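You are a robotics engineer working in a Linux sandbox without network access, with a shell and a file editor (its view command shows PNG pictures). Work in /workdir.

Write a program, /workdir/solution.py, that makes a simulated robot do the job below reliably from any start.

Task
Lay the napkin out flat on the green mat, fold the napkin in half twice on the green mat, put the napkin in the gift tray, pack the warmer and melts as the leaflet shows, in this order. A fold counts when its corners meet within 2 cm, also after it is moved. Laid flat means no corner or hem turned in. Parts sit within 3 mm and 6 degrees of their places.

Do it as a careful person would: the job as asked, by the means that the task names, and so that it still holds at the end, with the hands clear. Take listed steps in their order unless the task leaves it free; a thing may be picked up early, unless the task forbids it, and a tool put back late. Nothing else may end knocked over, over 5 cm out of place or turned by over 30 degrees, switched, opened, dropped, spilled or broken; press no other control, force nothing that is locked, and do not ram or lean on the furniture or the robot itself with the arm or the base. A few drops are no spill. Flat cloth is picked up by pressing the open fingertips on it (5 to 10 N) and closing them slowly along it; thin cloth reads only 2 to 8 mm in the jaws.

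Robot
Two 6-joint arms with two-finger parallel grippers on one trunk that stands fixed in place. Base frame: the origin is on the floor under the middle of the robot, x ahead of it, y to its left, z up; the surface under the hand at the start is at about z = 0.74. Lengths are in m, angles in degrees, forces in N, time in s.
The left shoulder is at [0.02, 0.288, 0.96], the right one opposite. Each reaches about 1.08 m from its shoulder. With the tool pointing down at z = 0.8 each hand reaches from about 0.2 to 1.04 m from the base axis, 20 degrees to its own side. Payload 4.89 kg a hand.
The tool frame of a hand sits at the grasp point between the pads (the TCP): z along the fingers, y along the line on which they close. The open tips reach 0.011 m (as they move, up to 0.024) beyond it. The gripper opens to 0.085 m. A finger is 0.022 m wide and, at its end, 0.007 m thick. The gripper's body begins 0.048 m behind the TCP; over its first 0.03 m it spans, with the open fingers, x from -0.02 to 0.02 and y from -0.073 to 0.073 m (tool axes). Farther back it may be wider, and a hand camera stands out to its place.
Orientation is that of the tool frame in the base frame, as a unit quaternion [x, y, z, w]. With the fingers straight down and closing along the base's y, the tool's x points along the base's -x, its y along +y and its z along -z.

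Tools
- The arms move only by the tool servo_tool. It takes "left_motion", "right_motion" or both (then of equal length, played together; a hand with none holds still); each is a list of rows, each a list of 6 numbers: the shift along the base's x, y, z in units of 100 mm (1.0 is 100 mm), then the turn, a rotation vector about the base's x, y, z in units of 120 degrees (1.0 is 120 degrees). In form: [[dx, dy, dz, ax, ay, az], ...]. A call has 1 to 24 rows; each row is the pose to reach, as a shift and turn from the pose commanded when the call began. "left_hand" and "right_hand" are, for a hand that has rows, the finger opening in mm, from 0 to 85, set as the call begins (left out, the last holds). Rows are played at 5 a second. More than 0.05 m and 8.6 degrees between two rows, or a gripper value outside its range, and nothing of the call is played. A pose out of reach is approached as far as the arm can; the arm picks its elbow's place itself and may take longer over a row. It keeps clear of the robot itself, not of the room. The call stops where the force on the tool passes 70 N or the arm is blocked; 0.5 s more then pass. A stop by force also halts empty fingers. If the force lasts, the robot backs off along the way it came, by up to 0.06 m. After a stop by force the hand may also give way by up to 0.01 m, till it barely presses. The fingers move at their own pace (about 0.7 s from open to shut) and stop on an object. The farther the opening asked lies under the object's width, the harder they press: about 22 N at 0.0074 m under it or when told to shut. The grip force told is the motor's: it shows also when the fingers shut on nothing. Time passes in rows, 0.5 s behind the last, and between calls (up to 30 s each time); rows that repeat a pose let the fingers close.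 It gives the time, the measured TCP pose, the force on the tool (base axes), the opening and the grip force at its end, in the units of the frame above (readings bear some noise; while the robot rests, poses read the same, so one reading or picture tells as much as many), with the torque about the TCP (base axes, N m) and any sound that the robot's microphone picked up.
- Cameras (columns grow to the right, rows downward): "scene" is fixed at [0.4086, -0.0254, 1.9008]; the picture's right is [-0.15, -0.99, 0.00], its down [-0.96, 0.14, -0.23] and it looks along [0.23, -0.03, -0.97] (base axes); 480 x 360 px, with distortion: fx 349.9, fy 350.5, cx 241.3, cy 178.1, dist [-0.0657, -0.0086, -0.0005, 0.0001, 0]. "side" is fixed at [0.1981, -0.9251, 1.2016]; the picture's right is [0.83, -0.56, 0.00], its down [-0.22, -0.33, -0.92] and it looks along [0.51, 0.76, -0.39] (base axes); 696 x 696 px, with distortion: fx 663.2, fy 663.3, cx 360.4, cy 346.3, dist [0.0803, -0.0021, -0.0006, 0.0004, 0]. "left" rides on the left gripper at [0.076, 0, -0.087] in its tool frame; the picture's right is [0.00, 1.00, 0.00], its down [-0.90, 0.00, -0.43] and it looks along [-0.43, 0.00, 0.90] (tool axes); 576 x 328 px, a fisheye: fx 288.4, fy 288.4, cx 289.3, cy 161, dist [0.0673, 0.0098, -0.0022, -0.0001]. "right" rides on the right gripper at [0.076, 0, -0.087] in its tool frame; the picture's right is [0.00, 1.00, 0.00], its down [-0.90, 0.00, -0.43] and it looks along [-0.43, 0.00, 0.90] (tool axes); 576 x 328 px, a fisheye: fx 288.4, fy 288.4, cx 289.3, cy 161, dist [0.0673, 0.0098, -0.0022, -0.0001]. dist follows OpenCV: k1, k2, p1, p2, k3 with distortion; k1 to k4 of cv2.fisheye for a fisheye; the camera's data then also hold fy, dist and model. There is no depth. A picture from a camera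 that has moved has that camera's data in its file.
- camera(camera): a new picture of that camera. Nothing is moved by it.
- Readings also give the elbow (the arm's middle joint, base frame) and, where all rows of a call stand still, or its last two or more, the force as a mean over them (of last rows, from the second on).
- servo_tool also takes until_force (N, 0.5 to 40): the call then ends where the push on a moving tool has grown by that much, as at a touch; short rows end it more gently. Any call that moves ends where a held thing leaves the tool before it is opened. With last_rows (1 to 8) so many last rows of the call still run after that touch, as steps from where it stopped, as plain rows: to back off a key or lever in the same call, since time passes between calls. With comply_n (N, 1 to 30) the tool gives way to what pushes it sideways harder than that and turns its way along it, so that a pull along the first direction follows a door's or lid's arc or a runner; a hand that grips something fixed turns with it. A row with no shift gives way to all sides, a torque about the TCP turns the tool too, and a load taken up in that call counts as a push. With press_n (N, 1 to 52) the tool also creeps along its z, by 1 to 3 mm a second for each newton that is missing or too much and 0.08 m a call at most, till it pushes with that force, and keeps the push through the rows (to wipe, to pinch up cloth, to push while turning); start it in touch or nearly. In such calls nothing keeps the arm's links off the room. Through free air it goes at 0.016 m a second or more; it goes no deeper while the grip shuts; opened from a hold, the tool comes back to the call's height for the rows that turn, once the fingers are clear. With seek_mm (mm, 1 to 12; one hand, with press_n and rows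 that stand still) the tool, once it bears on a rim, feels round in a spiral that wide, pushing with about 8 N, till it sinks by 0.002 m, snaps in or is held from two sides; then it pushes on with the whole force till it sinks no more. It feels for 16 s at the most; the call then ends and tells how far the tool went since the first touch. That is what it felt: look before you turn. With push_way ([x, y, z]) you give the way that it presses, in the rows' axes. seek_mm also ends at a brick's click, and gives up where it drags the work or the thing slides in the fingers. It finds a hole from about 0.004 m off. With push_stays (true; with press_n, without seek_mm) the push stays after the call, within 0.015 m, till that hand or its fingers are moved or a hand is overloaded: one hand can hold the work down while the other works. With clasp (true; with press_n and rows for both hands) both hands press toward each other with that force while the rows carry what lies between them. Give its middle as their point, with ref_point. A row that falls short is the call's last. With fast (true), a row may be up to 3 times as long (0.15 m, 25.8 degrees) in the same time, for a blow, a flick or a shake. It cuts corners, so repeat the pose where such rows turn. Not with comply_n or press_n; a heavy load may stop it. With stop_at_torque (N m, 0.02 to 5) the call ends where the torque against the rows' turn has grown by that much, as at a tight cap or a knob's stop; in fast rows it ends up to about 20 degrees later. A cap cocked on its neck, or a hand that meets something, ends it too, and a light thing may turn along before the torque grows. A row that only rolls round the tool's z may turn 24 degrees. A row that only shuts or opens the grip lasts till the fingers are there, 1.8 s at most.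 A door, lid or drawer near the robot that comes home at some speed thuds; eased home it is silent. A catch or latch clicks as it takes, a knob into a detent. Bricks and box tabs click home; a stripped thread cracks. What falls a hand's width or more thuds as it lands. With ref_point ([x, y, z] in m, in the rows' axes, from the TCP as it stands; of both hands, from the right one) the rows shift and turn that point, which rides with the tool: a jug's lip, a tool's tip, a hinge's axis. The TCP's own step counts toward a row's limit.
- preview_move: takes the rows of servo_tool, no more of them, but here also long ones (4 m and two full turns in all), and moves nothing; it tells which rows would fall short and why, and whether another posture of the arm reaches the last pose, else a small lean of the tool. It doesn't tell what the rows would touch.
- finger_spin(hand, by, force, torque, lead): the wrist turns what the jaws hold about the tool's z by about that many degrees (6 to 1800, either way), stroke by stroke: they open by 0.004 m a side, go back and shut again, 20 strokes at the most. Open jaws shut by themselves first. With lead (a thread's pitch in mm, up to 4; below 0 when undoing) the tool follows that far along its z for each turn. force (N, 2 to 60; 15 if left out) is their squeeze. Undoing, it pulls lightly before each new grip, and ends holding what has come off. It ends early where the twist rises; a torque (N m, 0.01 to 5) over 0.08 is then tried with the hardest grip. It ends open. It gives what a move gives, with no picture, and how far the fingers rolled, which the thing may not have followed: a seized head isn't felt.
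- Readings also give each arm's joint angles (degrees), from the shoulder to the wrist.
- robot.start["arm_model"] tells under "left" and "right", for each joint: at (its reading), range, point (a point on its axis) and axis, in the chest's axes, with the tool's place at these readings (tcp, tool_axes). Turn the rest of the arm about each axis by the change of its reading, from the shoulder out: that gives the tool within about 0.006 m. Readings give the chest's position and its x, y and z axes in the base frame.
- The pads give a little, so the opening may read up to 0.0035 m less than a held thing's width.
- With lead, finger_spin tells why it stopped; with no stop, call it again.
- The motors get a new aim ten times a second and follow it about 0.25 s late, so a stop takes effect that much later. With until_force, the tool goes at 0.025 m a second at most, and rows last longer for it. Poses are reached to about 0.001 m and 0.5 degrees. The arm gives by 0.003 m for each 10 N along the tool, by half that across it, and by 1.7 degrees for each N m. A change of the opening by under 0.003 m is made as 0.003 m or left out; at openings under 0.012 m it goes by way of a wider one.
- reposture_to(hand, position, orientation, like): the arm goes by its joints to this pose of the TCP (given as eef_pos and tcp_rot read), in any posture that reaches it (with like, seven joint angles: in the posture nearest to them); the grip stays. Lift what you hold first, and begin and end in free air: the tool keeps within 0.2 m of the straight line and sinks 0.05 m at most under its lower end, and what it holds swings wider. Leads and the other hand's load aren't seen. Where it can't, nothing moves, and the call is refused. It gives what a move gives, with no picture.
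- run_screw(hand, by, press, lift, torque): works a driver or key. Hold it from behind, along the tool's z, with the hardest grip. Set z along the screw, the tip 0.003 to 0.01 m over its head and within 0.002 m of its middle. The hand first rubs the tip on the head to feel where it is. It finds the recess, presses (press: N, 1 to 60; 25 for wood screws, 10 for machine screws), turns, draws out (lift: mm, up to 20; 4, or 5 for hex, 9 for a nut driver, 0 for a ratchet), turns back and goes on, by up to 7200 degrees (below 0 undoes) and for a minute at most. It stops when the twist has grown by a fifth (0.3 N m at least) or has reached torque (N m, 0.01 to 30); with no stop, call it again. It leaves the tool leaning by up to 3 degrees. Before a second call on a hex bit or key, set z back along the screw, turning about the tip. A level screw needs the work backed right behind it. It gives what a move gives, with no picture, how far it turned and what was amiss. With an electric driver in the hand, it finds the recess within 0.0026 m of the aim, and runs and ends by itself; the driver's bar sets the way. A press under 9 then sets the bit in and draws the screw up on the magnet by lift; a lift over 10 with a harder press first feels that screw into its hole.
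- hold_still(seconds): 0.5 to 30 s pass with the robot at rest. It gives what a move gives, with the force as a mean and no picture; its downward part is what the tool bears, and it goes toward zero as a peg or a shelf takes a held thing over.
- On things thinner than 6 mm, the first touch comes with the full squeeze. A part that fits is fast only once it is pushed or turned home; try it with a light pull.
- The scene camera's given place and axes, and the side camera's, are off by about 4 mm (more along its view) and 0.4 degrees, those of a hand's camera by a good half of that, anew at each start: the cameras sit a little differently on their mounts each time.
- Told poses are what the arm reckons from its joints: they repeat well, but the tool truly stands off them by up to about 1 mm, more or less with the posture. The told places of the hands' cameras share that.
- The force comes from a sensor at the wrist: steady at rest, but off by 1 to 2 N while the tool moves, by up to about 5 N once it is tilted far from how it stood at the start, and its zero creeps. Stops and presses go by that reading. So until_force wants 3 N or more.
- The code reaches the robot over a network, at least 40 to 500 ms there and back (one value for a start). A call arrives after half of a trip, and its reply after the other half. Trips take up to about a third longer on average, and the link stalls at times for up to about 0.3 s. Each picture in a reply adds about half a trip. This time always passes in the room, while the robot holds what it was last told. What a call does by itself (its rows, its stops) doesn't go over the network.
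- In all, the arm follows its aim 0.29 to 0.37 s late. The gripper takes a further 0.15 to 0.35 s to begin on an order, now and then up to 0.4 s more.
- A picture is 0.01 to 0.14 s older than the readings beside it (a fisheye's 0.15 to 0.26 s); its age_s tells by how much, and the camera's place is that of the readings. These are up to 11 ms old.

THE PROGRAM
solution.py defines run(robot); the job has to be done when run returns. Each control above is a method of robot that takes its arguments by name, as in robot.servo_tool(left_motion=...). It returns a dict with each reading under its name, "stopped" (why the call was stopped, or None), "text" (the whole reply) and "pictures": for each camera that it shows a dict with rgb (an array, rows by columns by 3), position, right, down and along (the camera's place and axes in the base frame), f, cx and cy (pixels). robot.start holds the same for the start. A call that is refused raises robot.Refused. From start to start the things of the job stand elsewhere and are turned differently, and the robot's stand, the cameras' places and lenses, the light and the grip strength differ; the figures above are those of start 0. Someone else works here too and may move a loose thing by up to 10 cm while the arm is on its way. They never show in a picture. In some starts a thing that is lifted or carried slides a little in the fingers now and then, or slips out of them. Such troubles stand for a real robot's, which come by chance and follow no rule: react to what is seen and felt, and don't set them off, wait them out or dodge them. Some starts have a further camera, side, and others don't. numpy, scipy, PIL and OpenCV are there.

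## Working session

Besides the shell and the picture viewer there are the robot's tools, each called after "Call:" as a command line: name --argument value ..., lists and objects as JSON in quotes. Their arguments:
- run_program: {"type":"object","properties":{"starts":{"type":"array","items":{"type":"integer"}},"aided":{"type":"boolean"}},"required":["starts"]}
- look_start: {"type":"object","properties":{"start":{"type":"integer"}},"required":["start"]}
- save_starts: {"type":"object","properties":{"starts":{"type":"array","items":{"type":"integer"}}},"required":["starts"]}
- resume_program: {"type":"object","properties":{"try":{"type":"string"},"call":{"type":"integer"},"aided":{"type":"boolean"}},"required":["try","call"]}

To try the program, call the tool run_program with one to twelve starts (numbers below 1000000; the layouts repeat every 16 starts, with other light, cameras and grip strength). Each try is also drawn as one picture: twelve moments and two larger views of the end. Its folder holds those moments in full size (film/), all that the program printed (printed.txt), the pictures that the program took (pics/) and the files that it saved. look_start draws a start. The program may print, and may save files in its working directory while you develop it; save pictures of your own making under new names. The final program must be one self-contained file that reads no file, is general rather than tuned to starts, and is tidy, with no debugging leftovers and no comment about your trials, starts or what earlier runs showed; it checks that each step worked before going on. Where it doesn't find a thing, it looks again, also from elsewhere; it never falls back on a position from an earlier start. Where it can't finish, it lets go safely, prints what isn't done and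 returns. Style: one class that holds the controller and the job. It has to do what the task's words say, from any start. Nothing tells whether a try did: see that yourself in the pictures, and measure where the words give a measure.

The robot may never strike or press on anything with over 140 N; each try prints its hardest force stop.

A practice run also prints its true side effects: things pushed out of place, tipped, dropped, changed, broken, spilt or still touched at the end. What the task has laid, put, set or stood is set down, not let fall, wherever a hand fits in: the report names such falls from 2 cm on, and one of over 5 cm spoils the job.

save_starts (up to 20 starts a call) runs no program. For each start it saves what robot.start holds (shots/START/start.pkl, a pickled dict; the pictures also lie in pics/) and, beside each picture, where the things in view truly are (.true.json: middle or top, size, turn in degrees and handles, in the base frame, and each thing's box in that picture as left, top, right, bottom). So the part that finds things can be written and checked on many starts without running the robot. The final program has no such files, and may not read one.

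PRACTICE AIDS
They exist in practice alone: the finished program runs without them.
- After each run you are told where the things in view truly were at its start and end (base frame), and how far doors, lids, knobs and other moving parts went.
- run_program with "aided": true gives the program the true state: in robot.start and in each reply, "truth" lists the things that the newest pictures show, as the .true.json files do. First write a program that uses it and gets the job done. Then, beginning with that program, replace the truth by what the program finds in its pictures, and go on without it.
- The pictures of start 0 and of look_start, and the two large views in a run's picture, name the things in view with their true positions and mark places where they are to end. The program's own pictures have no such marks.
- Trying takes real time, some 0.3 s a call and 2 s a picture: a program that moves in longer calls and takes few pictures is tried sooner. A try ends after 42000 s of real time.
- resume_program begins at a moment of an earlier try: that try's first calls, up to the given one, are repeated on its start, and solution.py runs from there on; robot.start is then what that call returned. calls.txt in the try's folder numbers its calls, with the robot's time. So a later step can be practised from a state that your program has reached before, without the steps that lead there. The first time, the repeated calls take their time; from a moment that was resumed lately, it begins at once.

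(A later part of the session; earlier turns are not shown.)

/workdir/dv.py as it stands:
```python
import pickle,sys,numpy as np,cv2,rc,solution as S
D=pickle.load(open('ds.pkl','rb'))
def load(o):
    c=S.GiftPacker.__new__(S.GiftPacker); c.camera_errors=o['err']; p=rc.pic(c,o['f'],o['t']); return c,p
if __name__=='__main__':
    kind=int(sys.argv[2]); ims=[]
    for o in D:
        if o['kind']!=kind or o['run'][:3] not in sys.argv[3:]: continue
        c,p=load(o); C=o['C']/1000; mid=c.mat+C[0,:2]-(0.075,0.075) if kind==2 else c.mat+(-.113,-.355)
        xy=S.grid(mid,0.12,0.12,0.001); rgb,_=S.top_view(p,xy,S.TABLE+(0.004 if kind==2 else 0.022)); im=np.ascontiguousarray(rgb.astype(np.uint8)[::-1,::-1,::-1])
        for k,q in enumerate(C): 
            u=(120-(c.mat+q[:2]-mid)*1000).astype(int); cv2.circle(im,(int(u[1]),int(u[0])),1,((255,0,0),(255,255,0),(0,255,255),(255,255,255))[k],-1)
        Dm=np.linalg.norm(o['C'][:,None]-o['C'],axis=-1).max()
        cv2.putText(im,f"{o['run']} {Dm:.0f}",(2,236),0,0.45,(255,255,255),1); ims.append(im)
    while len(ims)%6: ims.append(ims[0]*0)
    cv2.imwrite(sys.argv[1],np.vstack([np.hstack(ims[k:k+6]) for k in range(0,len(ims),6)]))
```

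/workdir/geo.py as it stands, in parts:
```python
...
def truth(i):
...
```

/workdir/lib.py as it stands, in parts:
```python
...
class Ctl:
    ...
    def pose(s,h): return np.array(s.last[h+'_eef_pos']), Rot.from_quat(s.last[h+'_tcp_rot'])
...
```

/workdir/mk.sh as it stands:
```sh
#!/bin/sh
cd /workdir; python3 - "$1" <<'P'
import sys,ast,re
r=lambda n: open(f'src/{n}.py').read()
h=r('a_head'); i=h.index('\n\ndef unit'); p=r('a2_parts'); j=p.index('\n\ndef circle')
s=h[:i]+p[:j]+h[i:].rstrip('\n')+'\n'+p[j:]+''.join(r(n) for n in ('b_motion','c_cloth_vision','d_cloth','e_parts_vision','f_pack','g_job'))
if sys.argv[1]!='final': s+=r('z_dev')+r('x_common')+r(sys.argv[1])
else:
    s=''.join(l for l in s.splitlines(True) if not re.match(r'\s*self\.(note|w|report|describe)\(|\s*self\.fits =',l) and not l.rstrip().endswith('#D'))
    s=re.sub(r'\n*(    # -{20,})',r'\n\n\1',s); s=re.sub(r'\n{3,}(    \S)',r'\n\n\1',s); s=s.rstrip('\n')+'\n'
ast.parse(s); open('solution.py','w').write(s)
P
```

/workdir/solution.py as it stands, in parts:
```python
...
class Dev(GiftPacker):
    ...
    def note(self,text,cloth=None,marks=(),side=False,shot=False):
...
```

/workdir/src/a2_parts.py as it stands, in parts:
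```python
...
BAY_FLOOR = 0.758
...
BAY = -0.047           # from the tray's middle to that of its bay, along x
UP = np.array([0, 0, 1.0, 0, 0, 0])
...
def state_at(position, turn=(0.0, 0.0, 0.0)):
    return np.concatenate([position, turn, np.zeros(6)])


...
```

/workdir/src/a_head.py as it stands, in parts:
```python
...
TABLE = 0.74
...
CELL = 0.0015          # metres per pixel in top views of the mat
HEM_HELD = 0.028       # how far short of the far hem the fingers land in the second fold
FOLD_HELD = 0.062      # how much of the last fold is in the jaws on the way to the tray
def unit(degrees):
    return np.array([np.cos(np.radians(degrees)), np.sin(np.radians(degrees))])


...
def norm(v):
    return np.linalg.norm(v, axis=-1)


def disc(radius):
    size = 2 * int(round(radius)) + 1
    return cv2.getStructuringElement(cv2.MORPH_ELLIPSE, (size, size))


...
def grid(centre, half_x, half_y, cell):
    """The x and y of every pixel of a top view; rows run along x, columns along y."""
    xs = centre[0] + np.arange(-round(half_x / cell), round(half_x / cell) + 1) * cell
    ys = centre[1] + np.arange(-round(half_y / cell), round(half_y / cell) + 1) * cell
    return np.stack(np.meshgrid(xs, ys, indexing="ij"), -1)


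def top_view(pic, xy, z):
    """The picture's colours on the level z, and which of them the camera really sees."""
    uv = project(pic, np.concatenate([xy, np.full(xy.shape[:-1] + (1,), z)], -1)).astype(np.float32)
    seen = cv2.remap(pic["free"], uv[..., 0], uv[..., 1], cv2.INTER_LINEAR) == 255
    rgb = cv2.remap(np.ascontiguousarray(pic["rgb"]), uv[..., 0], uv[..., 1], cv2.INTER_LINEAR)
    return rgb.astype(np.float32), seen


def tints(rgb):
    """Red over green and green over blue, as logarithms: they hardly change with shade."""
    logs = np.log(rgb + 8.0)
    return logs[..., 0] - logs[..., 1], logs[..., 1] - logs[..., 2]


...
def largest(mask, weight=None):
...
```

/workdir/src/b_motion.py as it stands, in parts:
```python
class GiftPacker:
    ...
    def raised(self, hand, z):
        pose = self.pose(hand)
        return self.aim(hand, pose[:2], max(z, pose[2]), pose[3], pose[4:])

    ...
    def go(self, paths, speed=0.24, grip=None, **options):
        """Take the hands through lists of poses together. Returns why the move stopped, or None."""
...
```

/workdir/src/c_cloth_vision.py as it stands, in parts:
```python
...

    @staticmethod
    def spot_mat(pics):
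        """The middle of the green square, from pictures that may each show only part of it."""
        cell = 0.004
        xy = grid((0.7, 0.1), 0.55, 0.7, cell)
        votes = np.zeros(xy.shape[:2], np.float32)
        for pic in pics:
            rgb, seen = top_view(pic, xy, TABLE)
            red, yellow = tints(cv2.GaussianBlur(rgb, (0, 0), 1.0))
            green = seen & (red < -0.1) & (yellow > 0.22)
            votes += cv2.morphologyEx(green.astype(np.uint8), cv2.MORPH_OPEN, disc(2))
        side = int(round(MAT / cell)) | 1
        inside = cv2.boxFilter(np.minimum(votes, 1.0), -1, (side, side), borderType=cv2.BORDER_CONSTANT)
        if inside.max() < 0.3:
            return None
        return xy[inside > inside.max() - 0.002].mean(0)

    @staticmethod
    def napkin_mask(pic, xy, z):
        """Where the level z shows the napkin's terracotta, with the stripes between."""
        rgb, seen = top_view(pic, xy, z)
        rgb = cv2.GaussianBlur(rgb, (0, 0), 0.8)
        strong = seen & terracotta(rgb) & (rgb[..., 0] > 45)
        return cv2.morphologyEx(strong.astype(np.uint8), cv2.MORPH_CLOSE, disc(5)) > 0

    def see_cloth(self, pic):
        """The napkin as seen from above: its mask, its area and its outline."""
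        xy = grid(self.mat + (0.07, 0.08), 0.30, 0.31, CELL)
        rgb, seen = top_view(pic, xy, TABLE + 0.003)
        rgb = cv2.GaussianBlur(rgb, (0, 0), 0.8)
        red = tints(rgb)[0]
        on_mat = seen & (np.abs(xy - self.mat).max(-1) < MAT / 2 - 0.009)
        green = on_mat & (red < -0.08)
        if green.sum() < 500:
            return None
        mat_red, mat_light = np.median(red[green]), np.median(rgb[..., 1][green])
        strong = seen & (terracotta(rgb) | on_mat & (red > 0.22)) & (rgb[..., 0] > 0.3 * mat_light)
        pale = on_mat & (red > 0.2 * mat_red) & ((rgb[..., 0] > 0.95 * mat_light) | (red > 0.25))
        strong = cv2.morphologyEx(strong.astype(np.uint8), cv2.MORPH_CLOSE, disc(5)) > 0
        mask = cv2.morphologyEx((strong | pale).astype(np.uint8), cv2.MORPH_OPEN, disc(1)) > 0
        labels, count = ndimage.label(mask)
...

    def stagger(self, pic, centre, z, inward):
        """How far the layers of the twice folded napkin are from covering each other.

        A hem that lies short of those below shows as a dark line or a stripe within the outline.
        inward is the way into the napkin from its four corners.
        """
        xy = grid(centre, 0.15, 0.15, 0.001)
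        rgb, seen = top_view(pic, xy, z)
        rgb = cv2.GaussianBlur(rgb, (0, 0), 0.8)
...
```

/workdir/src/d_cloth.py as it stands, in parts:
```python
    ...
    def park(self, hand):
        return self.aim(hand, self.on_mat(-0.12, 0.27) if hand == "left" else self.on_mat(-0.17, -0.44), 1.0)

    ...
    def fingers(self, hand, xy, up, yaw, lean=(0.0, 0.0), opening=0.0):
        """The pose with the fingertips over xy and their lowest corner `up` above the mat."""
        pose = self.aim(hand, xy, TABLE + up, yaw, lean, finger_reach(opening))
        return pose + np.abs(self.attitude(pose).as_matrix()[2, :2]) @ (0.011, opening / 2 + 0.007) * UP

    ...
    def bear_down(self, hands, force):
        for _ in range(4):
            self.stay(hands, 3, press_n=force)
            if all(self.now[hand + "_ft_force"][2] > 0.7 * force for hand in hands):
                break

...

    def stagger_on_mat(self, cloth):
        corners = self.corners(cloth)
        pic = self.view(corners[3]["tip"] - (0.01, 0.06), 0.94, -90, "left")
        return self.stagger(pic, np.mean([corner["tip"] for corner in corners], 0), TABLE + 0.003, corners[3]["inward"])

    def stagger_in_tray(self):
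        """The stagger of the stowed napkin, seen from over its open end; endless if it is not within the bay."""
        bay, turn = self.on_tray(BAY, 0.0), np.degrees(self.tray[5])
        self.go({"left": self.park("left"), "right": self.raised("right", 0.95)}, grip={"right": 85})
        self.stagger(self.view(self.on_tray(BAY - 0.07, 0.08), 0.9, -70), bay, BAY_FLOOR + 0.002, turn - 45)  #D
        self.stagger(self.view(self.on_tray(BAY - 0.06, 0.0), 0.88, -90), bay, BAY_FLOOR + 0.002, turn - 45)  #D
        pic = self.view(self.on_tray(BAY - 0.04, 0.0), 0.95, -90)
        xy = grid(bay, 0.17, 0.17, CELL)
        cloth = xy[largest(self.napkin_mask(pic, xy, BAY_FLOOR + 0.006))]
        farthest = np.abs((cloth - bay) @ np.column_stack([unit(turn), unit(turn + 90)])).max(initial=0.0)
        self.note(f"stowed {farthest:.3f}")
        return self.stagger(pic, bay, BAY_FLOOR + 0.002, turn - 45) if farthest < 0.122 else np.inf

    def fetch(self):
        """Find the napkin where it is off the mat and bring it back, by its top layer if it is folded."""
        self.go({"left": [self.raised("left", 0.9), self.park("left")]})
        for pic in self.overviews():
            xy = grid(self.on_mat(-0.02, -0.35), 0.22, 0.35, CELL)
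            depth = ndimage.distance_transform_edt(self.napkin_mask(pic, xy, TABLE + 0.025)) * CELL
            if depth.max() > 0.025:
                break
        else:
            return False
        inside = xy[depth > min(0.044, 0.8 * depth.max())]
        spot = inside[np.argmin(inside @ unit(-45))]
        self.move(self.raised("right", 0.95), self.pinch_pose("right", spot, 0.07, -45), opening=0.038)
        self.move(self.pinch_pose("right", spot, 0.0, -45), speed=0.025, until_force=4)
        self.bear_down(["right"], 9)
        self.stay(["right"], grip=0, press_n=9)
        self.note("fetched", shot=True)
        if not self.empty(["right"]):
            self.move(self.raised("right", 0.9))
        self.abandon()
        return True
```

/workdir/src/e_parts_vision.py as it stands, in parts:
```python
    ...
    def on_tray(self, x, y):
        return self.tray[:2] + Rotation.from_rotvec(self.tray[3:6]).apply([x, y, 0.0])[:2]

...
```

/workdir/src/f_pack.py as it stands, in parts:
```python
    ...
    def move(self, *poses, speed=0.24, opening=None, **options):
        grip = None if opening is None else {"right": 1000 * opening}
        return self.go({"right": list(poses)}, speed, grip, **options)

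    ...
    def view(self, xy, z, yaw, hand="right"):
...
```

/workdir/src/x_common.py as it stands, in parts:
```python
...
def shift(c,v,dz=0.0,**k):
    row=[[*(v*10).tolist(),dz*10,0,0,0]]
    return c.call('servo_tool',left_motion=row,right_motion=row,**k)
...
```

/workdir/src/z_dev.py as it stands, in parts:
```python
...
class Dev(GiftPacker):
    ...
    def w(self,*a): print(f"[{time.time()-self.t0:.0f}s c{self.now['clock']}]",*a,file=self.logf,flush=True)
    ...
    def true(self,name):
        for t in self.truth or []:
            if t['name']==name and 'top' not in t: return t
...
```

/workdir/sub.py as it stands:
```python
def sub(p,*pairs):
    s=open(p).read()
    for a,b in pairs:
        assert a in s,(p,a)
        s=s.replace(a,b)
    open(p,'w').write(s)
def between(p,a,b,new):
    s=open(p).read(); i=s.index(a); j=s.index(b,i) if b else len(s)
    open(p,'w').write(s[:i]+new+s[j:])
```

```bash
cd /workdir && cp -r src old/src_053 && python3 - <<'E'
s=open('src/c_cloth_vision.py').read()
a=s.index('    def stagger(self')
s=s[:a]+'''    @staticmethod
    def folded_masks(rgb, seen):
        """In a fine top view of the folded napkin: its dyed part, and all that it covers."""
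        rgb = cv2.GaussianBlur(rgb, (0, 0), 1.6)
        red, yellow = tints(rgb)
        dyed = seen & (red > np.interp(rgb[..., 0], [235, 252], [0.5, 0.38])) & (red > 0.75 * yellow)
        dyed &= largest(cv2.morphologyEx(np.uint8(dyed), cv2.MORPH_CLOSE, disc(18)))
        if dyed.sum() * FINE ** 2 < 0.012:
            return None
        stripes = (seen & (red > 0.0) & (red < 0.35) & (yellow < np.median(yellow[dyed]) - 0.21)
                   & (rgb[..., 0] > 0.8 * np.median(rgb[..., 0][dyed])) & (cv2.dilate(np.uint8(dyed), disc(18)) > 0))
        mask = cv2.morphologyEx(cv2.morphologyEx(np.uint8(dyed | stripes), cv2.MORPH_CLOSE, disc(8)), cv2.MORPH_OPEN, disc(4))
        return dyed, cv2.fillConvexPoly(np.zeros_like(mask), cv2.convexHull(cv2.findNonZero(mask)), 1) > 0

    @staticmethod
    def hem_lines(light, mask):
        """The long lines at which a picture steps sharply from dark to light down its rows, as lists of pixels."""
        rise = ndimage.gaussian_filter(light, (1.0, 2.5), order=(1, 0))
        rise -= np.maximum(ndimage.gaussian_filter1d(rise, 5, axis=0), 0)
        fall = ndimage.maximum_filter1d(-rise, 21, axis=0, origin=8)
        least = np.clip(0.9 * fall, 3.2 * np.median(np.abs(rise[mask])), 0.035)
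        lines = ndimage.label((rise > least) & mask, np.ones((3, 3)))[0]
        return [np.argwhere(lines == k) for k, (_, along) in enumerate(ndimage.find_objects(lines), 1)
                if (along.stop - along.start) * FINE >= 0.012]

    def open_corner(self, pic, centre, z, inward):
        """Where the layers of the twice folded napkin end: the corner of them all, and that of the top layer.

        inward is the way into the napkin from there. Going inward, the hem of a higher layer shows as a step
        from dark to light. None if the napkin is not there, or if a flap of it is turned back.
        """
        xy = centre + grid((0.0, 0.0), 0.14, 0.14, FINE) @ np.array([unit(inward - 45), unit(inward + 45)])
        rgb, seen = top_view(pic, xy, z)
        masks = self.folded_masks(rgb, seen)
        if masks is None:
            return None
        (dyed, mask), light = masks, np.log(rgb[..., 0] + rgb[..., 1] + 10)
        pixels = np.argwhere(mask)
        outer = pixels[norm(pixels - pixels[np.argmin(pixels.sum(1))]) * FINE < 0.025].min(0)
        plain, top, flap = ndimage.binary_erosion(dyed, iterations=6), outer.copy(), 0
        for axis, lines in enumerate((self.hem_lines(light, mask), self.hem_lines(light.T, mask.T))):
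            for line in lines:
                depth, along = ((line - (outer[axis], top[0] if axis else outer[1])) * FINE).T
                near = (depth < 0.07) & (along >= 0) & (along < 0.028)
                if near.sum() >= 15:
                    top[axis] = max(top[axis], np.median(line[near & (along < along[near].min() + 0.005), 0]))
                flap += (plain[line[:, axis], line[:, 1 - axis]] & (depth > 0.05) & (np.hypot(depth, along) < 0.14 - 0.03 * (z > TABLE + 0.01))).sum()
        self.note(f"stagger {(top - outer) * FINE * 1000} flap {flap} extent {np.ptp(pixels, axis=0) * FINE * 1000}")
        if flap > 150 or np.ptp(pixels, axis=0).max() * FINE > 0.2:
            return None
        return xy[tuple(outer)], xy[tuple(top)]
'''
open('src/c_cloth_vision.py','w').write(s)
s=open('src/a_head.py').read()
s=s.replace("HEM_HELD =","FINE = 0.0005          # the same in close views of the folded napkin\nHEM_HELD =",1)
open('src/a_head.py','w').write(s)
E
./mk.sh run34; cat > ie6.py <<'E'
import pickle,sys,time,numpy as np,solution as S
from solution import *
from dv import load
D=pickle.load(open('ds2.pkl','rb'))
for kind in (0,1,2):
    for o in D:
        if o['kind']!=kind: continue
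        c,p=load(o); C=o['C']/1000; N=[]; c.note=N.append
        a=(c.mat+(-.113,-.355),S.BAY_FLOOR+.002,-45) if kind else (c.mat+C[0,:2]-(.08,.08),S.TABLE+.003,-140)
        t=time.time(); r=c.open_corner(p,*a); t=time.time()-t
        Dm=np.linalg.norm(o['C'][:,None]-o['C'],axis=-1).max()
        print(f"{Dm:.0f}:{-1 if r is None else 1000*norm(r[0]-r[1]):.0f}",N[0].split('flap')[1].split('ext')[0].strip().replace('0','',N[0].count('flap 0')),end=' | ')
    print('t',round(t,2))
E
python3 ie6.py
```

```text
10:3  | 23:8  | 35:27  | 20:15  | 17:4  | 9:7  | 18:12 2 | 17:8  | 13:6  | 125:-1 254 | 15:4  | 18:9  | 29:15 2 | 47:41 25 | 8:3  | 28:1  | 30:16  | t 0.08
19:20  | 32:20  | 36:29  | 32:38  | 24:24  | 16:21 1 | 13:11 6 | 23:27  | 17:15  | 13:70  | 24:26  | 24:24  | 17:13  | 21:26 4 | 27:29  | t 0.08
19:17  | 32:27  | 36:28  | 32:34  | 24:-1  | 16:18 2 | 13:9 4 | 23:22  | 17:13  | 13:2  | 24:23  | 24:19  | 17:13  | 21:20 2 | 27:25  | t 0.08
```

```bash
cd /workdir && sed -i 's/near = (depth < 0.07)/near = (depth < 0.06)/; s/(np.hypot(depth, along) < 0.14 - 0.03 \* (z > TABLE + 0.01))/(np.hypot(depth, along) < 0.135)/' src/c_cloth_vision.py && ./mk.sh run34 && cat > ie7.py <<'E'
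import pickle,sys,time,numpy as np,solution as S
from solution import *
from dv import load
D=pickle.load(open('ds2.pkl','rb')); ims=[]
for o in D:
    if o['kind'] not in(1,2): continue
    c,p=load(o); N=[]; c.note=N.append
    r=c.open_corner(p,c.mat+(-.113,-.355),S.BAY_FLOOR+.002,-45); print(N[0].split('flap')[1].replace('extent',''),end=' ')
    if o['run'] in('053_03','053_08') and len(ims)<8:
        xy=c.mat+(-.113,-.355)+grid((0,0),.14,.14,FINE)@np.array([unit(-90),unit(0)]); rgb,seen=top_view(p,xy,S.BAY_FLOOR+.002)
        d,m=c.folded_masks(rgb,seen); im=rgb.astype(np.uint8); im[m&~ndimage.binary_erosion(m,iterations=2)]=(0,255,0); im[d&~ndimage.binary_erosion(d,iterations=2)]=(0,0,255); ims.append(cv2.resize(im[...,::-1],(380,380)))
cv2.imwrite('v/ie7.png',np.vstack([np.hstack(ims[:4]),np.hstack(ims[4:])]))
E
python3 ie7.py
```

```text
 0  [179.  184.5]  0  [170.5 188. ]  0  [181.  177.5]  0  [173. 180.]  0  [186.  186.5]  0  [175.5 185.5]  0  [193.5 177. ]  0  [188.5 177.5]  0  [185.  178.5]  0  [176.5 205. ]  1  [181.5 174. ]  2  [174.5 176.5]  6  [175.  186.5]  4  [171. 178.]  0  [172.5 173.5]  0  [170.5 175.5]  0  [178. 180.]  0  [173.  176.5]  0  [175.  186.5]  0  [168. 181.]  0  [176.5 185.5]  0  [175.  191.5]  0  [183.5 172.5]  0  [179.5 185.5]  0  [172.5 183.5]  0  [167.  183.5]  4  [179.5 172.5]  2  [174.  178.5]  0  [181.5 176. ]  0  [174. 181.] 
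```

View /workdir/v/ie7.png

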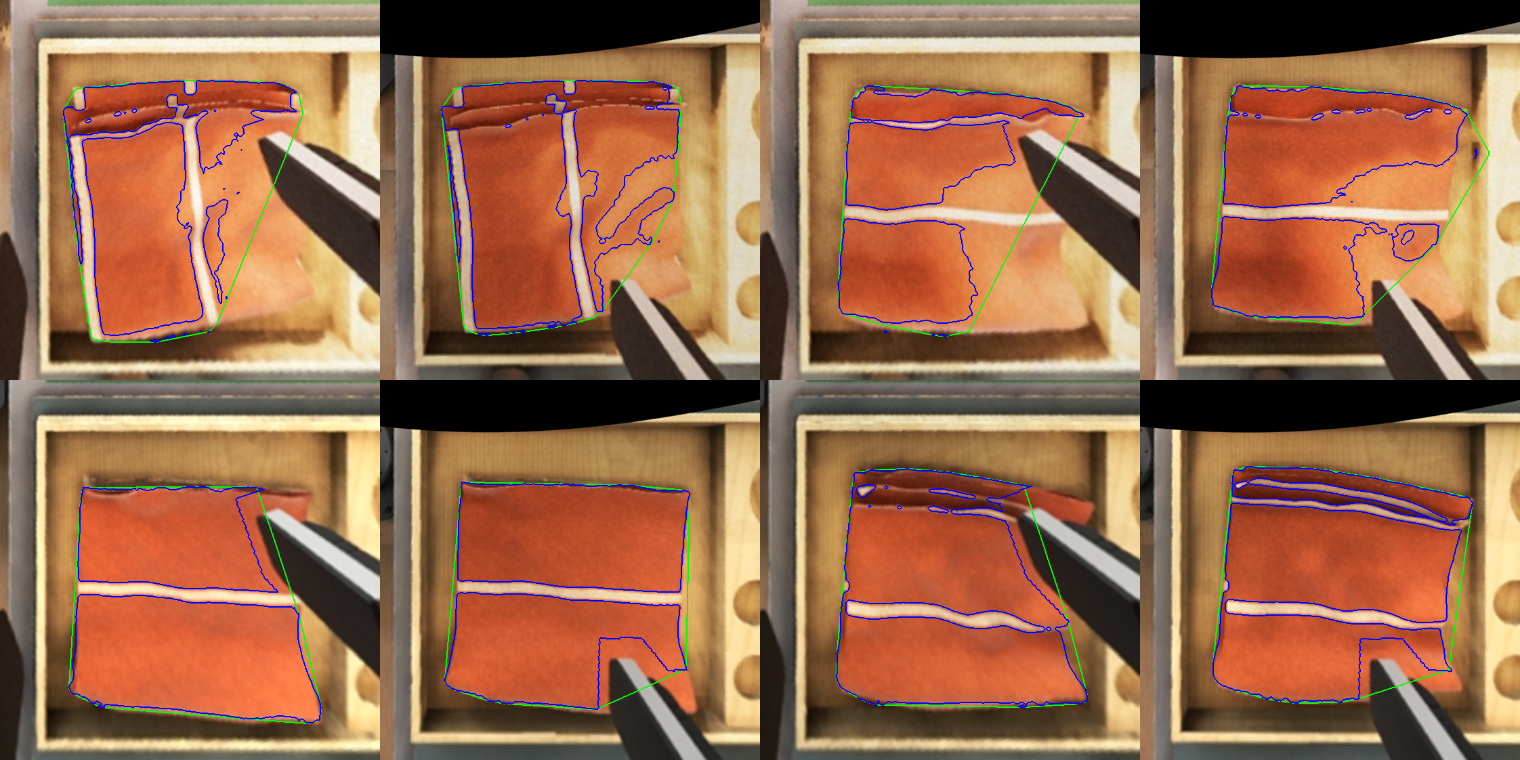

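```bash
cd /workdir && python3 - <<'E'
from sub import sub
sub('src/c_cloth_vision.py',
("        dyed &= largest(cv2.morphologyEx(np.uint8(dyed), cv2.MORPH_CLOSE, disc(18)))\n        if dyed.sum() * FINE ** 2 < 0.012:",
 "        solid = cv2.morphologyEx(cv2.morphologyEx(np.uint8(dyed), cv2.MORPH_CLOSE, disc(18)), cv2.MORPH_OPEN, disc(8))\n        dyed &= ndimage.binary_dilation(largest(solid), iterations=4)\n        if dyed.sum() * FINE ** 2 < 0.009:"),
("        if flap > 150 or np.ptp(pixels, axis=0).max() * FINE > 0.2:\n            return None\n        return xy[tuple(outer)], xy[tuple(top)]","        return None if flap > 150 else (xy[tuple(outer)], xy[tuple(top)])"))
E
./mk.sh run34; python3 ie6.py; head -30 src/x_common.py | cut -c1-200; cat src/run27.py | head -12 | cut -c1-220; grep -n "calib\|tray" runs/053_start103/log.txt | head; grep -n -B2 -A6 "N29 " runs/053_start103/log.txt | cut -c1-200; grep -n "" runs/053_start103/calls.txt | awk 'NR>140 && NR<175' | cut -c1-120
```

```text
10:3  | 23:8  | 35:27  | 20:15  | 17:4  | 9:7  | 18:12 2 | 17:8  | 13:6  | 125:-1 245 | 15:4  | 18:9  | 29:15 2 | 47:41 25 | 8:3  | 28:1  | 30:16  | t 0.08
19:20  | 32:20  | 36:29  | 32:38  | 24:24  | 16:21 1 | 13:11 6 | 23:27  | 17:15  | 13:2  | 24:26  | 24:24  | 17:13  | 21:26 4 | 27:29  | t 0.08
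19:17  | 32:27  | 36:28  | 32:34  | 24:19  | 16:19 2 | 13:9 4 | 23:22  | 17:13  | 13:2  | 24:23  | 24:19  | 17:13  | 21:20 2 | 27:25  | t 0.08

def reach(w): return 0.0245-0.057*(0.9954-np.sqrt(1-(w/114-0.096)**2))
def tn(c,text,cam='scene'):
    c.look(cam); c.note(text)
def tc(c): return np.array(c.true('napkin')['own_corners'])[:,:2]
def pair(c,mid,up,line,span,pitch,lean=(0,0),ahead=TIP,yaws=None):
    """hands on a line that runs from the left hand to the right one"""
    out={}
    for h,s,way,p in (('left',-1,line,pitch[0]),('right',1,line+180,pitch[1])):
        now=c.pose(h)[3] if yaws is None else yaws[h]
        out[h]=c.aim(h,mid+s*span/2*unit(line),TABLE+up+0.011*abs(np.sin(np.radians(p))),now+wrap(way-now,180),p*unit(way)+lean,ahead)
    return out
def shift(c,v,dz=0.0,**k):
    row=[[*(v*10).tolist(),dz*10,0,0,0]]
    return c.call('servo_tool',left_motion=row,right_motion=row,**k)
def scoop(c,a,b,inward,deep,gap,tilt,pitch,yaws,force=4,steps=1):
    """a, b: points of the fold for left and right; inward: way into the cloth"""
    line=heading(b-a); span=norm(b-a); w=(deep+gap)*1000; u=unit(inward); mid=(a+b)/2+(deep-gap)/2*u
    c.go({h:[c.raised(h,0.84),p] for h,p in pair(c,mid,0.05,line,span,pitch,tilt*u,yaws=yaws).items()},grip=dict.fromkeys(HANDS,w))
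    c.go(pair(c,mid,0.005,line,span,pitch,tilt*u),0.15); c.bear_down(HANDS,force); c.shots()
    if steps>1:
        shift(c,u*(w-16)/2000,left_hand=16.0,right_hand=16.0,press_n=force); w=16; c.shots()
    shift(c,u*(w/2000-0.002),left_hand=0.0,right_hand=0.0,press_n=force); c.shots(); c.note('scooped')
def scoop2(c,a,b,inward,deep,gap,tilt,pitch,yaws,force=4,mid_w=36,more=5):
    line=heading(b-a); span=norm(b-a); w=(deep+gap)*1000; u=unit(inward); mid=(a+b)/2+(deep-gap)/2*u
    c.go({h:[c.raised(h,0.84),p] for h,p in pair(c,mid,0.05,line,span,pitch,tilt*u,yaws=yaws).items()},grip=dict.fromkeys(HANDS,w))
    c.go(pair(c,mid,0.004+reach(w)-TIP,line,span,pitch,tilt*u),0.15); c.bear_down(HANDS,force); c.shots()
    shift(c,u*(w-mid_w)/2000,left_hand=float(mid_w),right_hand=float(mid_w),press_n=force); c.shots(); c.note('half')
    row=[[*(u*(mid_w/2000-0.004)*10).tolist(),0,more*u[1]/120,-more*u[0]/120,0]]
    c.call('servo_tool',left_motion=row,right_motion=row,left_hand=0.0,right_hand=0.0,press_n=force); c.shots(); c.note('scooped')
SLANT=55.0
def run_no(): 
    b=os.path.basename(os.getcwd())[:3]
    return int(b) if b.isdigit() else 0
def sideways(c,xy,up,line,roll,opening=0.0):
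    pose=np.array([*xy,TABLE+up,line+90+roll,*(SLANT*unit(line))])
    pose[:3]-=c.attitude(pose).apply([0.0,np.sign(90-roll)*opening/2,finger_reach(opening)])
    return pose
def still(c,hands,inward,opening,**o):
    for h in hands:
        o[h+'_motion']=[[*(5*(c.width(h)-max(opening,0.004))*unit(inward)).tolist(),0.0,0.0,0.0,0.0]]; o[h+'_hand']=1000*opening
    c.call('servo_tool',**o)
17:[24s c25.9] calib right [630.9, -206.9, 0.0, 0.0, 0.0, 4.8, 0.3, 0.2, -3.0, 3.4, -2.3, 7.7] 0.907612042713575
31:[44s c50.1] calib left [631.4, -207.3, 0.0, 0.0, 0.0, -2.0, 0.0, 0.3, -7.6, 1.3, -1.7, -4.3] 0.9113222329849201
199:[914s c302.3] calib right [630.8, -207.5, 0.0, 0.0, 0.0, 5.7, 0.0, 0.0, 0.0, 0.0, 0.0, 0.0] 0.9068352731003902
250:[1152s c361.7] GATE tray 1.74
508:[2701s c796.7] calib right [631.0, -207.3, 0.0, 0.0, 0.0, 6.9, 0.0, 0.0, 0.0, 0.0, 0.0, 0.0] 0.9188173470155674
559:[3019s c856.7] GATE tray 1.68
231-[1135s c339.1]    look left 59
232-[1136s c339.1]    look right 60
233:[1136s c339.1] N29 unpleated  TRUE open 0.25 top 0.784 [[-198, -280, 19], [-205, -293, 23], [-198, -300, 36], [-201, -310, 31]]
234-[1138s c341.9]    servo_tool {'left_motion': 5, 'right_motion': 5}  |l [0.515, -0.2723, 0.8795][0.0, 13.0, 0.0] F[0.4, -0.8, -0.3] w0.0515 g0.1 |r [0.6572, -0.2718, 0.8782][177.0, -6.0, 0.0] F[1.1
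235-[1140s c346.0]    servo_tool {'left_motion': 16, 'right_motion': 16, 'right_hand': 85.0}  |l [0.5761, 0.4187, 1.0004][-0.0, -0.0, -0.0] F[-0.7, -0.5, 0.8] w0.0515 g0.1 |r [0.6576, -0.2718, 0.9503]
236-[1143s c350.1]    servo_tool {'right_motion': 16, 'right_hand': 85.0}  |r [0.5859, -0.2002, 0.9246][52.0, -3.0, -0.0] F[0.4, -0.9, 0.0] w0.0851 g0.0
237-[1145s c354.2]    servo_tool {'right_motion': 16, 'right_hand': 85.0}  |r [0.5136, -0.1282, 0.9001][-70.0, 0.0, 0.0] F[0.9, -0.7, 0.1] w0.0851 g0.2
238-[1146s c355.3]    servo_tool {'right_motion': 1}  |r [0.5137, -0.1283, 0.8998][-70.0, 0.0, -0.0] F[0.7, -0.7, 0.0] w0.0851 g0.0
239-[1147s c355.3]    look right 61
141:141 266.7 s camera
142:142 267.2 s camera
143:143 269.4 s servo_tool
144:144 270.9 s servo_tool
145:145 272.4 s servo_tool
146:146 273.8 s servo_tool
147:147 274.0 s camera
148:148 274.5 s camera
149:149 276.1 s servo_tool
150:150 278.4 s servo_tool
151:151 279.9 s servo_tool
152:152 281.4 s servo_tool
153:153 282.7 s servo_tool
154:154 283.0 s camera
155:155 283.4 s camera
156:156 288.2 s servo_tool
157:157 288.4 s camera
158:158 292.2 s servo_tool
159:159 293.4 s servo_tool
160:160 293.6 s camera
161:161 295.5 s servo_tool
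162:162 296.6 s servo_tool
163:163 296.9 s camera
164:164 301.2 s servo_tool
165:165 302.3 s servo_tool
166:166 302.6 s camera
167:167 306.1 s servo_tool
168:168 306.4 s camera
169:169 306.8 s camera
170:170 308.5 s servo_tool
171:171 310.0 s servo_tool
172:172 311.6 s servo_tool
173:173 313.2 s servo_tool
174:174 314.9 s servo_tool
```

```bash
cd /workdir && cat src/f_pack.py | sed -n 1,125p
```

```text
    # ------------------------------------------------------------------ packing the parts

    def move(self, *poses, speed=0.24, opening=None, **options):
        grip = None if opening is None else {"right": 1000 * opening}
        return self.go({"right": list(poses)}, speed, grip, **options)

    def watch(self, hand="right"):
        """A picture from a hand, once it has come to rest."""
        self.stay([hand])
        return self.look(hand)

    def view(self, xy, z, yaw, hand="right"):
        now, path = self.pose(hand), [self.aim(hand, xy, z, yaw)]
        if norm(now[:2] - xy) > 0.03:
            path = [self.raised(hand, 0.89), self.aim(hand, xy, max(z, 0.89), yaw)] + path
        elif now[2] < z - 0.02:
            path = [self.raised(hand, z - 0.02)] + path
        self.go({hand: path}, grip={hand: 85} if now[2] > z - 0.03 else None)
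        return self.watch(hand)

    def overviews(self):
        for x, y, z, yaw in ((-0.16, -0.54, 1.1, 0), (-0.02, -0.6, 1.03, 50), (-0.02, -0.38, 1.03, -50)):
            yield self.view(self.on_mat(x, y), z, yaw)

    def find_tray(self):
        """Find the tray from above, then fix its place from close by."""
        for pic in self.overviews():
            tray = self.spot_tray(pic)
            if tray is not None:
                self.tray = tray
                self.spot_loose(pic, self.on_tray(0.0, -0.25), (0.2, 0.17))
                if self.fit_sockets("right"):
                    return True
        return False

    def spot_loose(self, pic, centre, half):
        spots = {name: self.spot(name, pic, centre, half) for name in PARTS if name not in self.packed}
        self.loose.update({name: spot for name, spot in spots.items() if spot is not None})
        return spots

    def fit_sockets(self, hand):
        """Look at the free sockets. This tells the tray's place and, the first time, how the hand's camera sits."""
        first = hand not in self.camera_errors
        stands = [(0.03, 0.0, 1.03, 0), (0.1, -0.02, 0.87, -85), (0.085, 0.0, 0.85, 0), (0.1, 0.0, 0.87, 85)]
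        pics = [self.view(self.on_tray(x, y), z, yaw, hand) for x, y, z, yaw in (stands if first else [(0.09, 0.0, 0.9, 0)])]
        shape = sockets(name for name in list(PARTS)[1:] if name not in self.packed)
        spread = [0.01, 0.01, 0, 0, 0, 0.05 * (len(shape.rims) > 1)] + first * [0.003, 0.003, 0.003, 0.005, 0.005, 0.005]
        state, share = shape.fit(pics, shape.snap(pics, self.tray, 0.012), spread, (6, 4, 2.5, 1.5))
        self.w("calib", hand, np.round(state * 1000, 1).tolist(), share)
        if share < 0.55:
            return False
        self.tray = state_at(state[:3], state[3:6])
        self.camera_errors.setdefault(hand, state[6:])
        return True

    def leads(self, name):
        """Places at which a part may be: where it was last, then what views from above show."""
        if name in self.loose:
            yield self.loose[name]
        for half in ((0.2, 0.17), (0.26, 0.42)):
            for pic in self.overviews():
                near = self.spot_loose(pic, self.on_tray(0.0, -0.25), half)[name]
                if near is not None:
                    yield near

    def find(self, name):
        """The state of a loose part, and posts for the other parts round it. None if it is not seen."""
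        part = PARTS[name]
        for near in self.leads(name):
            by_stack = self.packed and norm(near[:2] - self.seat_of("warmer")[:2]) < 0.11
            z = max(near[2] + part.half + 0.085, 0.89 * bool(by_stack))
            pics = [self.view(near[:2], z, -40)]
            nearer = self.spot(name, pics[0], near[:2], (0.09, 0.09), near[2])
            if nearer is None:
                continue
            if norm(nearer - near) > 0.02:
                near, pics = nearer, [self.view(nearer[:2], z, -40)]
            pics.append(self.view(near[:2], z, 40))
            state = self.stance(name, pics, near)
            self.report(name, "stance", state, sorted([(round(q, 2), round(tilt_of(s)), round(heading(axis_of(s)))) for s, q in self.fits])[::-1][:5])
            if state is not None:
                self.loose[name] = state[:3]
                spots = list(self.loose.items())
                spots += [(other, self.spot(other, pic, state[:2], (0.11, 0.11))) for pic in pics for other in self.loose]
                return state, [(*spot[:2], PARTS[other].radius, spot[2] + PARTS[other].half) for other, spot in spots
                               if other != name and spot is not None and norm(spot[:2] - state[:2]) > 0.025]
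        return None, []

    def seat_of(self, name):
        part = PARTS[name]
        return np.append(self.on_tray(*part.seat[:2]), part.seat[2] + part.half)

    def posts(self, loose):
        """What a hand must keep off, as upright posts (x, y, radius, top): the rim, the napkin, the leaflet, parts."""
        (x, y), steps = TRAY / 2 - 0.0035, np.linspace(-1, 1, 60)
        posts = [(*self.on_tray(*point), 0.0035, RIM) for s in steps
                 for point in ((x, s * y), (-x, s * y), (0.048, s * y), (s * x, y), (s * x, -y))]
        posts += [(*self.on_tray(0.235 + back, 0.35 * s - 0.1), 0.03, TABLE + 2.7 * back + 0.03)
                  for s in steps for back in (0.0, 0.02, 0.045, 0.09)]
        posts += [(*self.seat_of(name)[:2], PARTS[name].radius, self.seat_of(name)[2] + PARTS[name].half)
                  for name in self.packed]
        return np.array(posts + loose)

    def clearance(self, pose, opening, posts, load=()):
        points = pose[:3] + self.attitude(pose).apply(np.concatenate([*hand_boxes(opening), *load]))
        beside = norm(points[:, None, :2] - posts[:, :2]) - posts[:, 2]
        return np.maximum(beside, points[:, None, 2] - posts[:, 3]).min()

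    def roomiest(self, poses, opening, posts):
        """The pose that leaves the most room, and of equal ones the least turned."""
        return max(poses, key=lambda pose: min(self.clearance(pose, opening, posts), 0.01) - 2e-5 * abs(pose[3])
                   - (not self.reaches("right", pose + 0.1 * UP)))

    def gripping(self, part, middle, yaw, lean=(0.0, 0.0), depth=None):
        """The pose in which the fingertips reach `depth` past a part's middle."""
        depth = part.half - part.hold if depth is None else depth
        return self.placed(middle[:2], middle[2], yaw, lean, finger_reach(2 * part.radius) - depth)

    def grips(self, part):
        return -0.005 < self.width("right") - 2 * part.radius < 0.003 and self.now["right_grasp_force"] > 5

    def take(self, name, state, pose):
        """Shut the jaws on a part, after a last look from close by. Tells whether they hold it."""
        part = PARTS[name]
        above = 2 * part.half - part.hold + 0.012 + 0.012 * (tilt_of(state) > 10)
```

```bash
cd /workdir && grep -n " 341.9 s" runs/053_start103/calls.txt; grep -n "def state_at" -A4 src/a2_parts.py; grep -n "^BAY\|^RIM\|^TRAY\|^UP" src/*.py; python3 -c "
import json;print(json.loads(open('runs/053_start103/truth.txt').read().split('\n')[-2])['mat'])"
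python3 - <<'E'
from sub import sub
s=open('src/d_cloth.py').read()
a=s.index('    def stagger_on_mat'); b=s.index('    def fetch')
s=s[:a]+'''    def stagger_on_mat(self, cloth):
        """How far the top layer of the twice folded napkin lies short of the others. Up to 1 is good."""
        corners = self.corners(cloth)
        pic = self.view(corners[3]["tip"] - (0.0, 0.05), 0.9, -90, "left")
        ends = self.open_corner(pic, np.mean([corner["tip"] for corner in corners], 0), TABLE + 0.003, corners[3]["inward"])
        return np.inf if ends is None else norm(ends[1] - ends[0]) / 0.016

    def in_bay(self):
        """Whether the napkin lies within its bay of the tray."""
        bay, turn = self.on_tray(BAY, 0.0), np.degrees(self.tray[5])
        self.go({"left": self.park("left"), "right": self.raised("right", 0.95)}, grip={"right": 85})
        xy = grid(bay, 0.17, 0.17, CELL)
        cloth = xy[largest(self.napkin_mask(self.view(self.on_tray(BAY - 0.04, 0.0), 0.95, -90), xy, BAY_FLOOR + 0.006))]
        farthest = np.abs((cloth - bay) @ np.column_stack([unit(turn), unit(turn + 90)])).max(initial=0.0)
        self.note(f"stowed {farthest:.3f}")
        return 0 < farthest < 0.122

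    def corner_in_tray(self, aside):
        """The stowed napkin's open corner, seen from over it or from so far to its left."""
        pic = self.view(self.on_tray(BAY - 0.06, aside), 0.885, -90)
        return self.open_corner(pic, self.on_tray(BAY, 0.0), BAY_FLOOR + 0.002, np.degrees(self.tray[5]) - 45)

    def draw_out(self, top, shift, force=9, speed=0.06, opening=0.036, inside=0.026):
        """Press on the stowed napkin's top layer near its corner and slide it by a shift."""
        turn = np.degrees(self.tray[5])
        spot = top + inside * unit(turn - 90) + (0.014 + opening / 2) * unit(turn)
        above, upon = (self.fingers("right", spot, BAY_FLOOR - TABLE + up, turn - 90, opening=opening) for up in (0.045, 0.008))
        self.move(above, opening=opening)
        self.move(upon, speed=0.1)
        self.bear_down(["right"], force)
        self.note("pressed", shot=True)
        self.move(self.pose("right") + np.pad(shift, (0, 4)), speed=speed, press_n=force)
        self.note("slid", shot=True)
        self.move(self.pose("right") + 0.05 * UP, speed=0.12)

'''+s[b:]
open('src/d_cloth.py','w').write(s)
E
cat > src/run35.py <<'E'
def setup(robot):
    c=Dev(robot); c.fits=[]; c.CAP=3000; c.mat=np.array(MATXY)
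    c.camera_errors={'right':np.array([0.3,0.2,-3.0,3.4,-2.3,7.7])/1000,'left':np.array([0.0,0.3,-7.6,1.3,-1.7,-4.3])/1000}
    c.tray=state_at(np.array([.6308,-.2075,0.0]),np.array([0,0,.0057])); return c
MATXY=(0.696,0.148)
def run(robot):
    c=setup(robot); c.w('bay',c.in_bay())
    for force,speed,by in PLAN:
        c.corner_in_tray(0.07); e=c.corner_in_tray(0.0); c.w('TRAY',c.true('gift tray'))
        if e is None: break
        c.w('PLAN',force,speed,by); c.draw_out(e[1],by*unit(90),force,speed)
    c.corner_in_tray(0.07); c.corner_in_tray(0.0); c.w('TRAY',c.true('gift tray'))
PLAN=[(9,0.06,0.012),(9,0.06,0.012),(9,0.06,-0.012),(4,0.06,0.012),(16,0.06,-0.012)]
E
./mk.sh run35
```

```text
194:194 341.9 s servo_tool
161:def state_at(position, turn=(0.0, 0.0, 0.0)):
162-    return np.concatenate([position, turn, np.zeros(6)])
163-
164-
165-def axis_of(state):
src/a2_parts.py:3:RIM = 0.778
src/a2_parts.py:4:BAY_FLOOR = 0.758
src/a2_parts.py:5:TRAY = np.array([0.317, 0.222])
src/a2_parts.py:6:BAY = -0.047           # from the tray's middle to that of its bay, along x
src/a2_parts.py:7:UP = np.array([0, 0, 1.0, 0, 0, 0])
[0.696, 0.14800000000000002]
```

Call:
resume_program --try "053_start103" --call 194 --aided true

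```text
start 103: the program ran to its end; ended at 440 s after 80 calls; force stops 1, the hardest at 219 N; side effects: gift napkin is still touched; picture: runs/054_start103/film.png
truly, at the start (base frame, m): napkin middle [0.651, 0.195, 0.762], its own corners [[0.554, 0.209, 0.753], [0.63, 0.126, 0.741], [0.599, 0.166, 0.77], [0.681, 0.287, 0.742]], 19% lying open; green mat top [0.698, 0.148, 0.74], turned -90.0 degrees; gift tray top [0.585, -0.207, 0.758], turned -90.0 degrees; beeswax tealight middle [0.539, -0.363, 0.764], turned -86.0 degrees; melt warmer middle [0.755, -0.407, 0.781], turned -123.0 degrees; warmer dish middle [0.719, -0.497, 0.762], turned -90.0 degrees; pink wax melt middle [0.655, -0.426, 0.762], turned -83.0 degrees; green wax melt middle [0.598, -0.374, 0.762], turned 23.0 degrees; orange wax melt middle [0.559, -0.512, 0.762], turned -90.0 degrees; purple wax melt middle [0.592, -0.44, 0.762], turned -55.0 degrees; red wax melt middle [0.482, -0.431, 0.762], turned 47.0 degrees; gift board middle [0.636, -0.322, 0.746], turned -90.0 degrees; gift tray middle [0.632, -0.207, 0.765], turned -90.0 degrees; gift leaflet middle [0.928, -0.345, 0.873], turned -91.0 degrees; blue t-shirt middle [0.827, -0.697, 0.775], its own corners (two of the hem, then the upper outer ends) [[0.746, -0.692, 0.742], [0.822, -0.674, 0.741], [0.843, -0.795, 0.741], [0.766, -0.624, 0.743]], the middle of its top edge [0.919, -0.75, 0.742], 17% lying open
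truly, at the end (base frame, m): napkin middle [0.565, -0.213, 0.8], its own corners [[0.497, -0.13, 0.759], [0.495, -0.133, 0.763], [0.501, -0.163, 0.889], [0.495, -0.177, 0.892]], 22% lying open; green mat top [0.698, 0.148, 0.74], turned -90.0 degrees; gift tray top [0.585, -0.207, 0.758], turned -90.0 degrees; beeswax tealight middle [0.539, -0.363, 0.764], turned -86.0 degrees; melt warmer middle [0.755, -0.407, 0.781], turned -123.0 degrees; warmer dish middle [0.719, -0.497, 0.762], turned -90.0 degrees; pink wax melt middle [0.655, -0.426, 0.762], turned -83.0 degrees; green wax melt middle [0.598, -0.374, 0.762], turned 23.0 degrees; orange wax melt middle [0.559, -0.512, 0.762], turned -90.0 degrees; purple wax melt middle [0.592, -0.44, 0.762], turned -55.0 degrees; red wax melt middle [0.482, -0.431, 0.762], turned 47.0 degrees; gift tray middle [0.632, -0.207, 0.765], turned -90.0 degrees; gift board middle [0.636, -0.322, 0.746], turned -90.0 degrees; gift leaflet middle [0.928, -0.345, 0.873], turned -91.0 degrees
```

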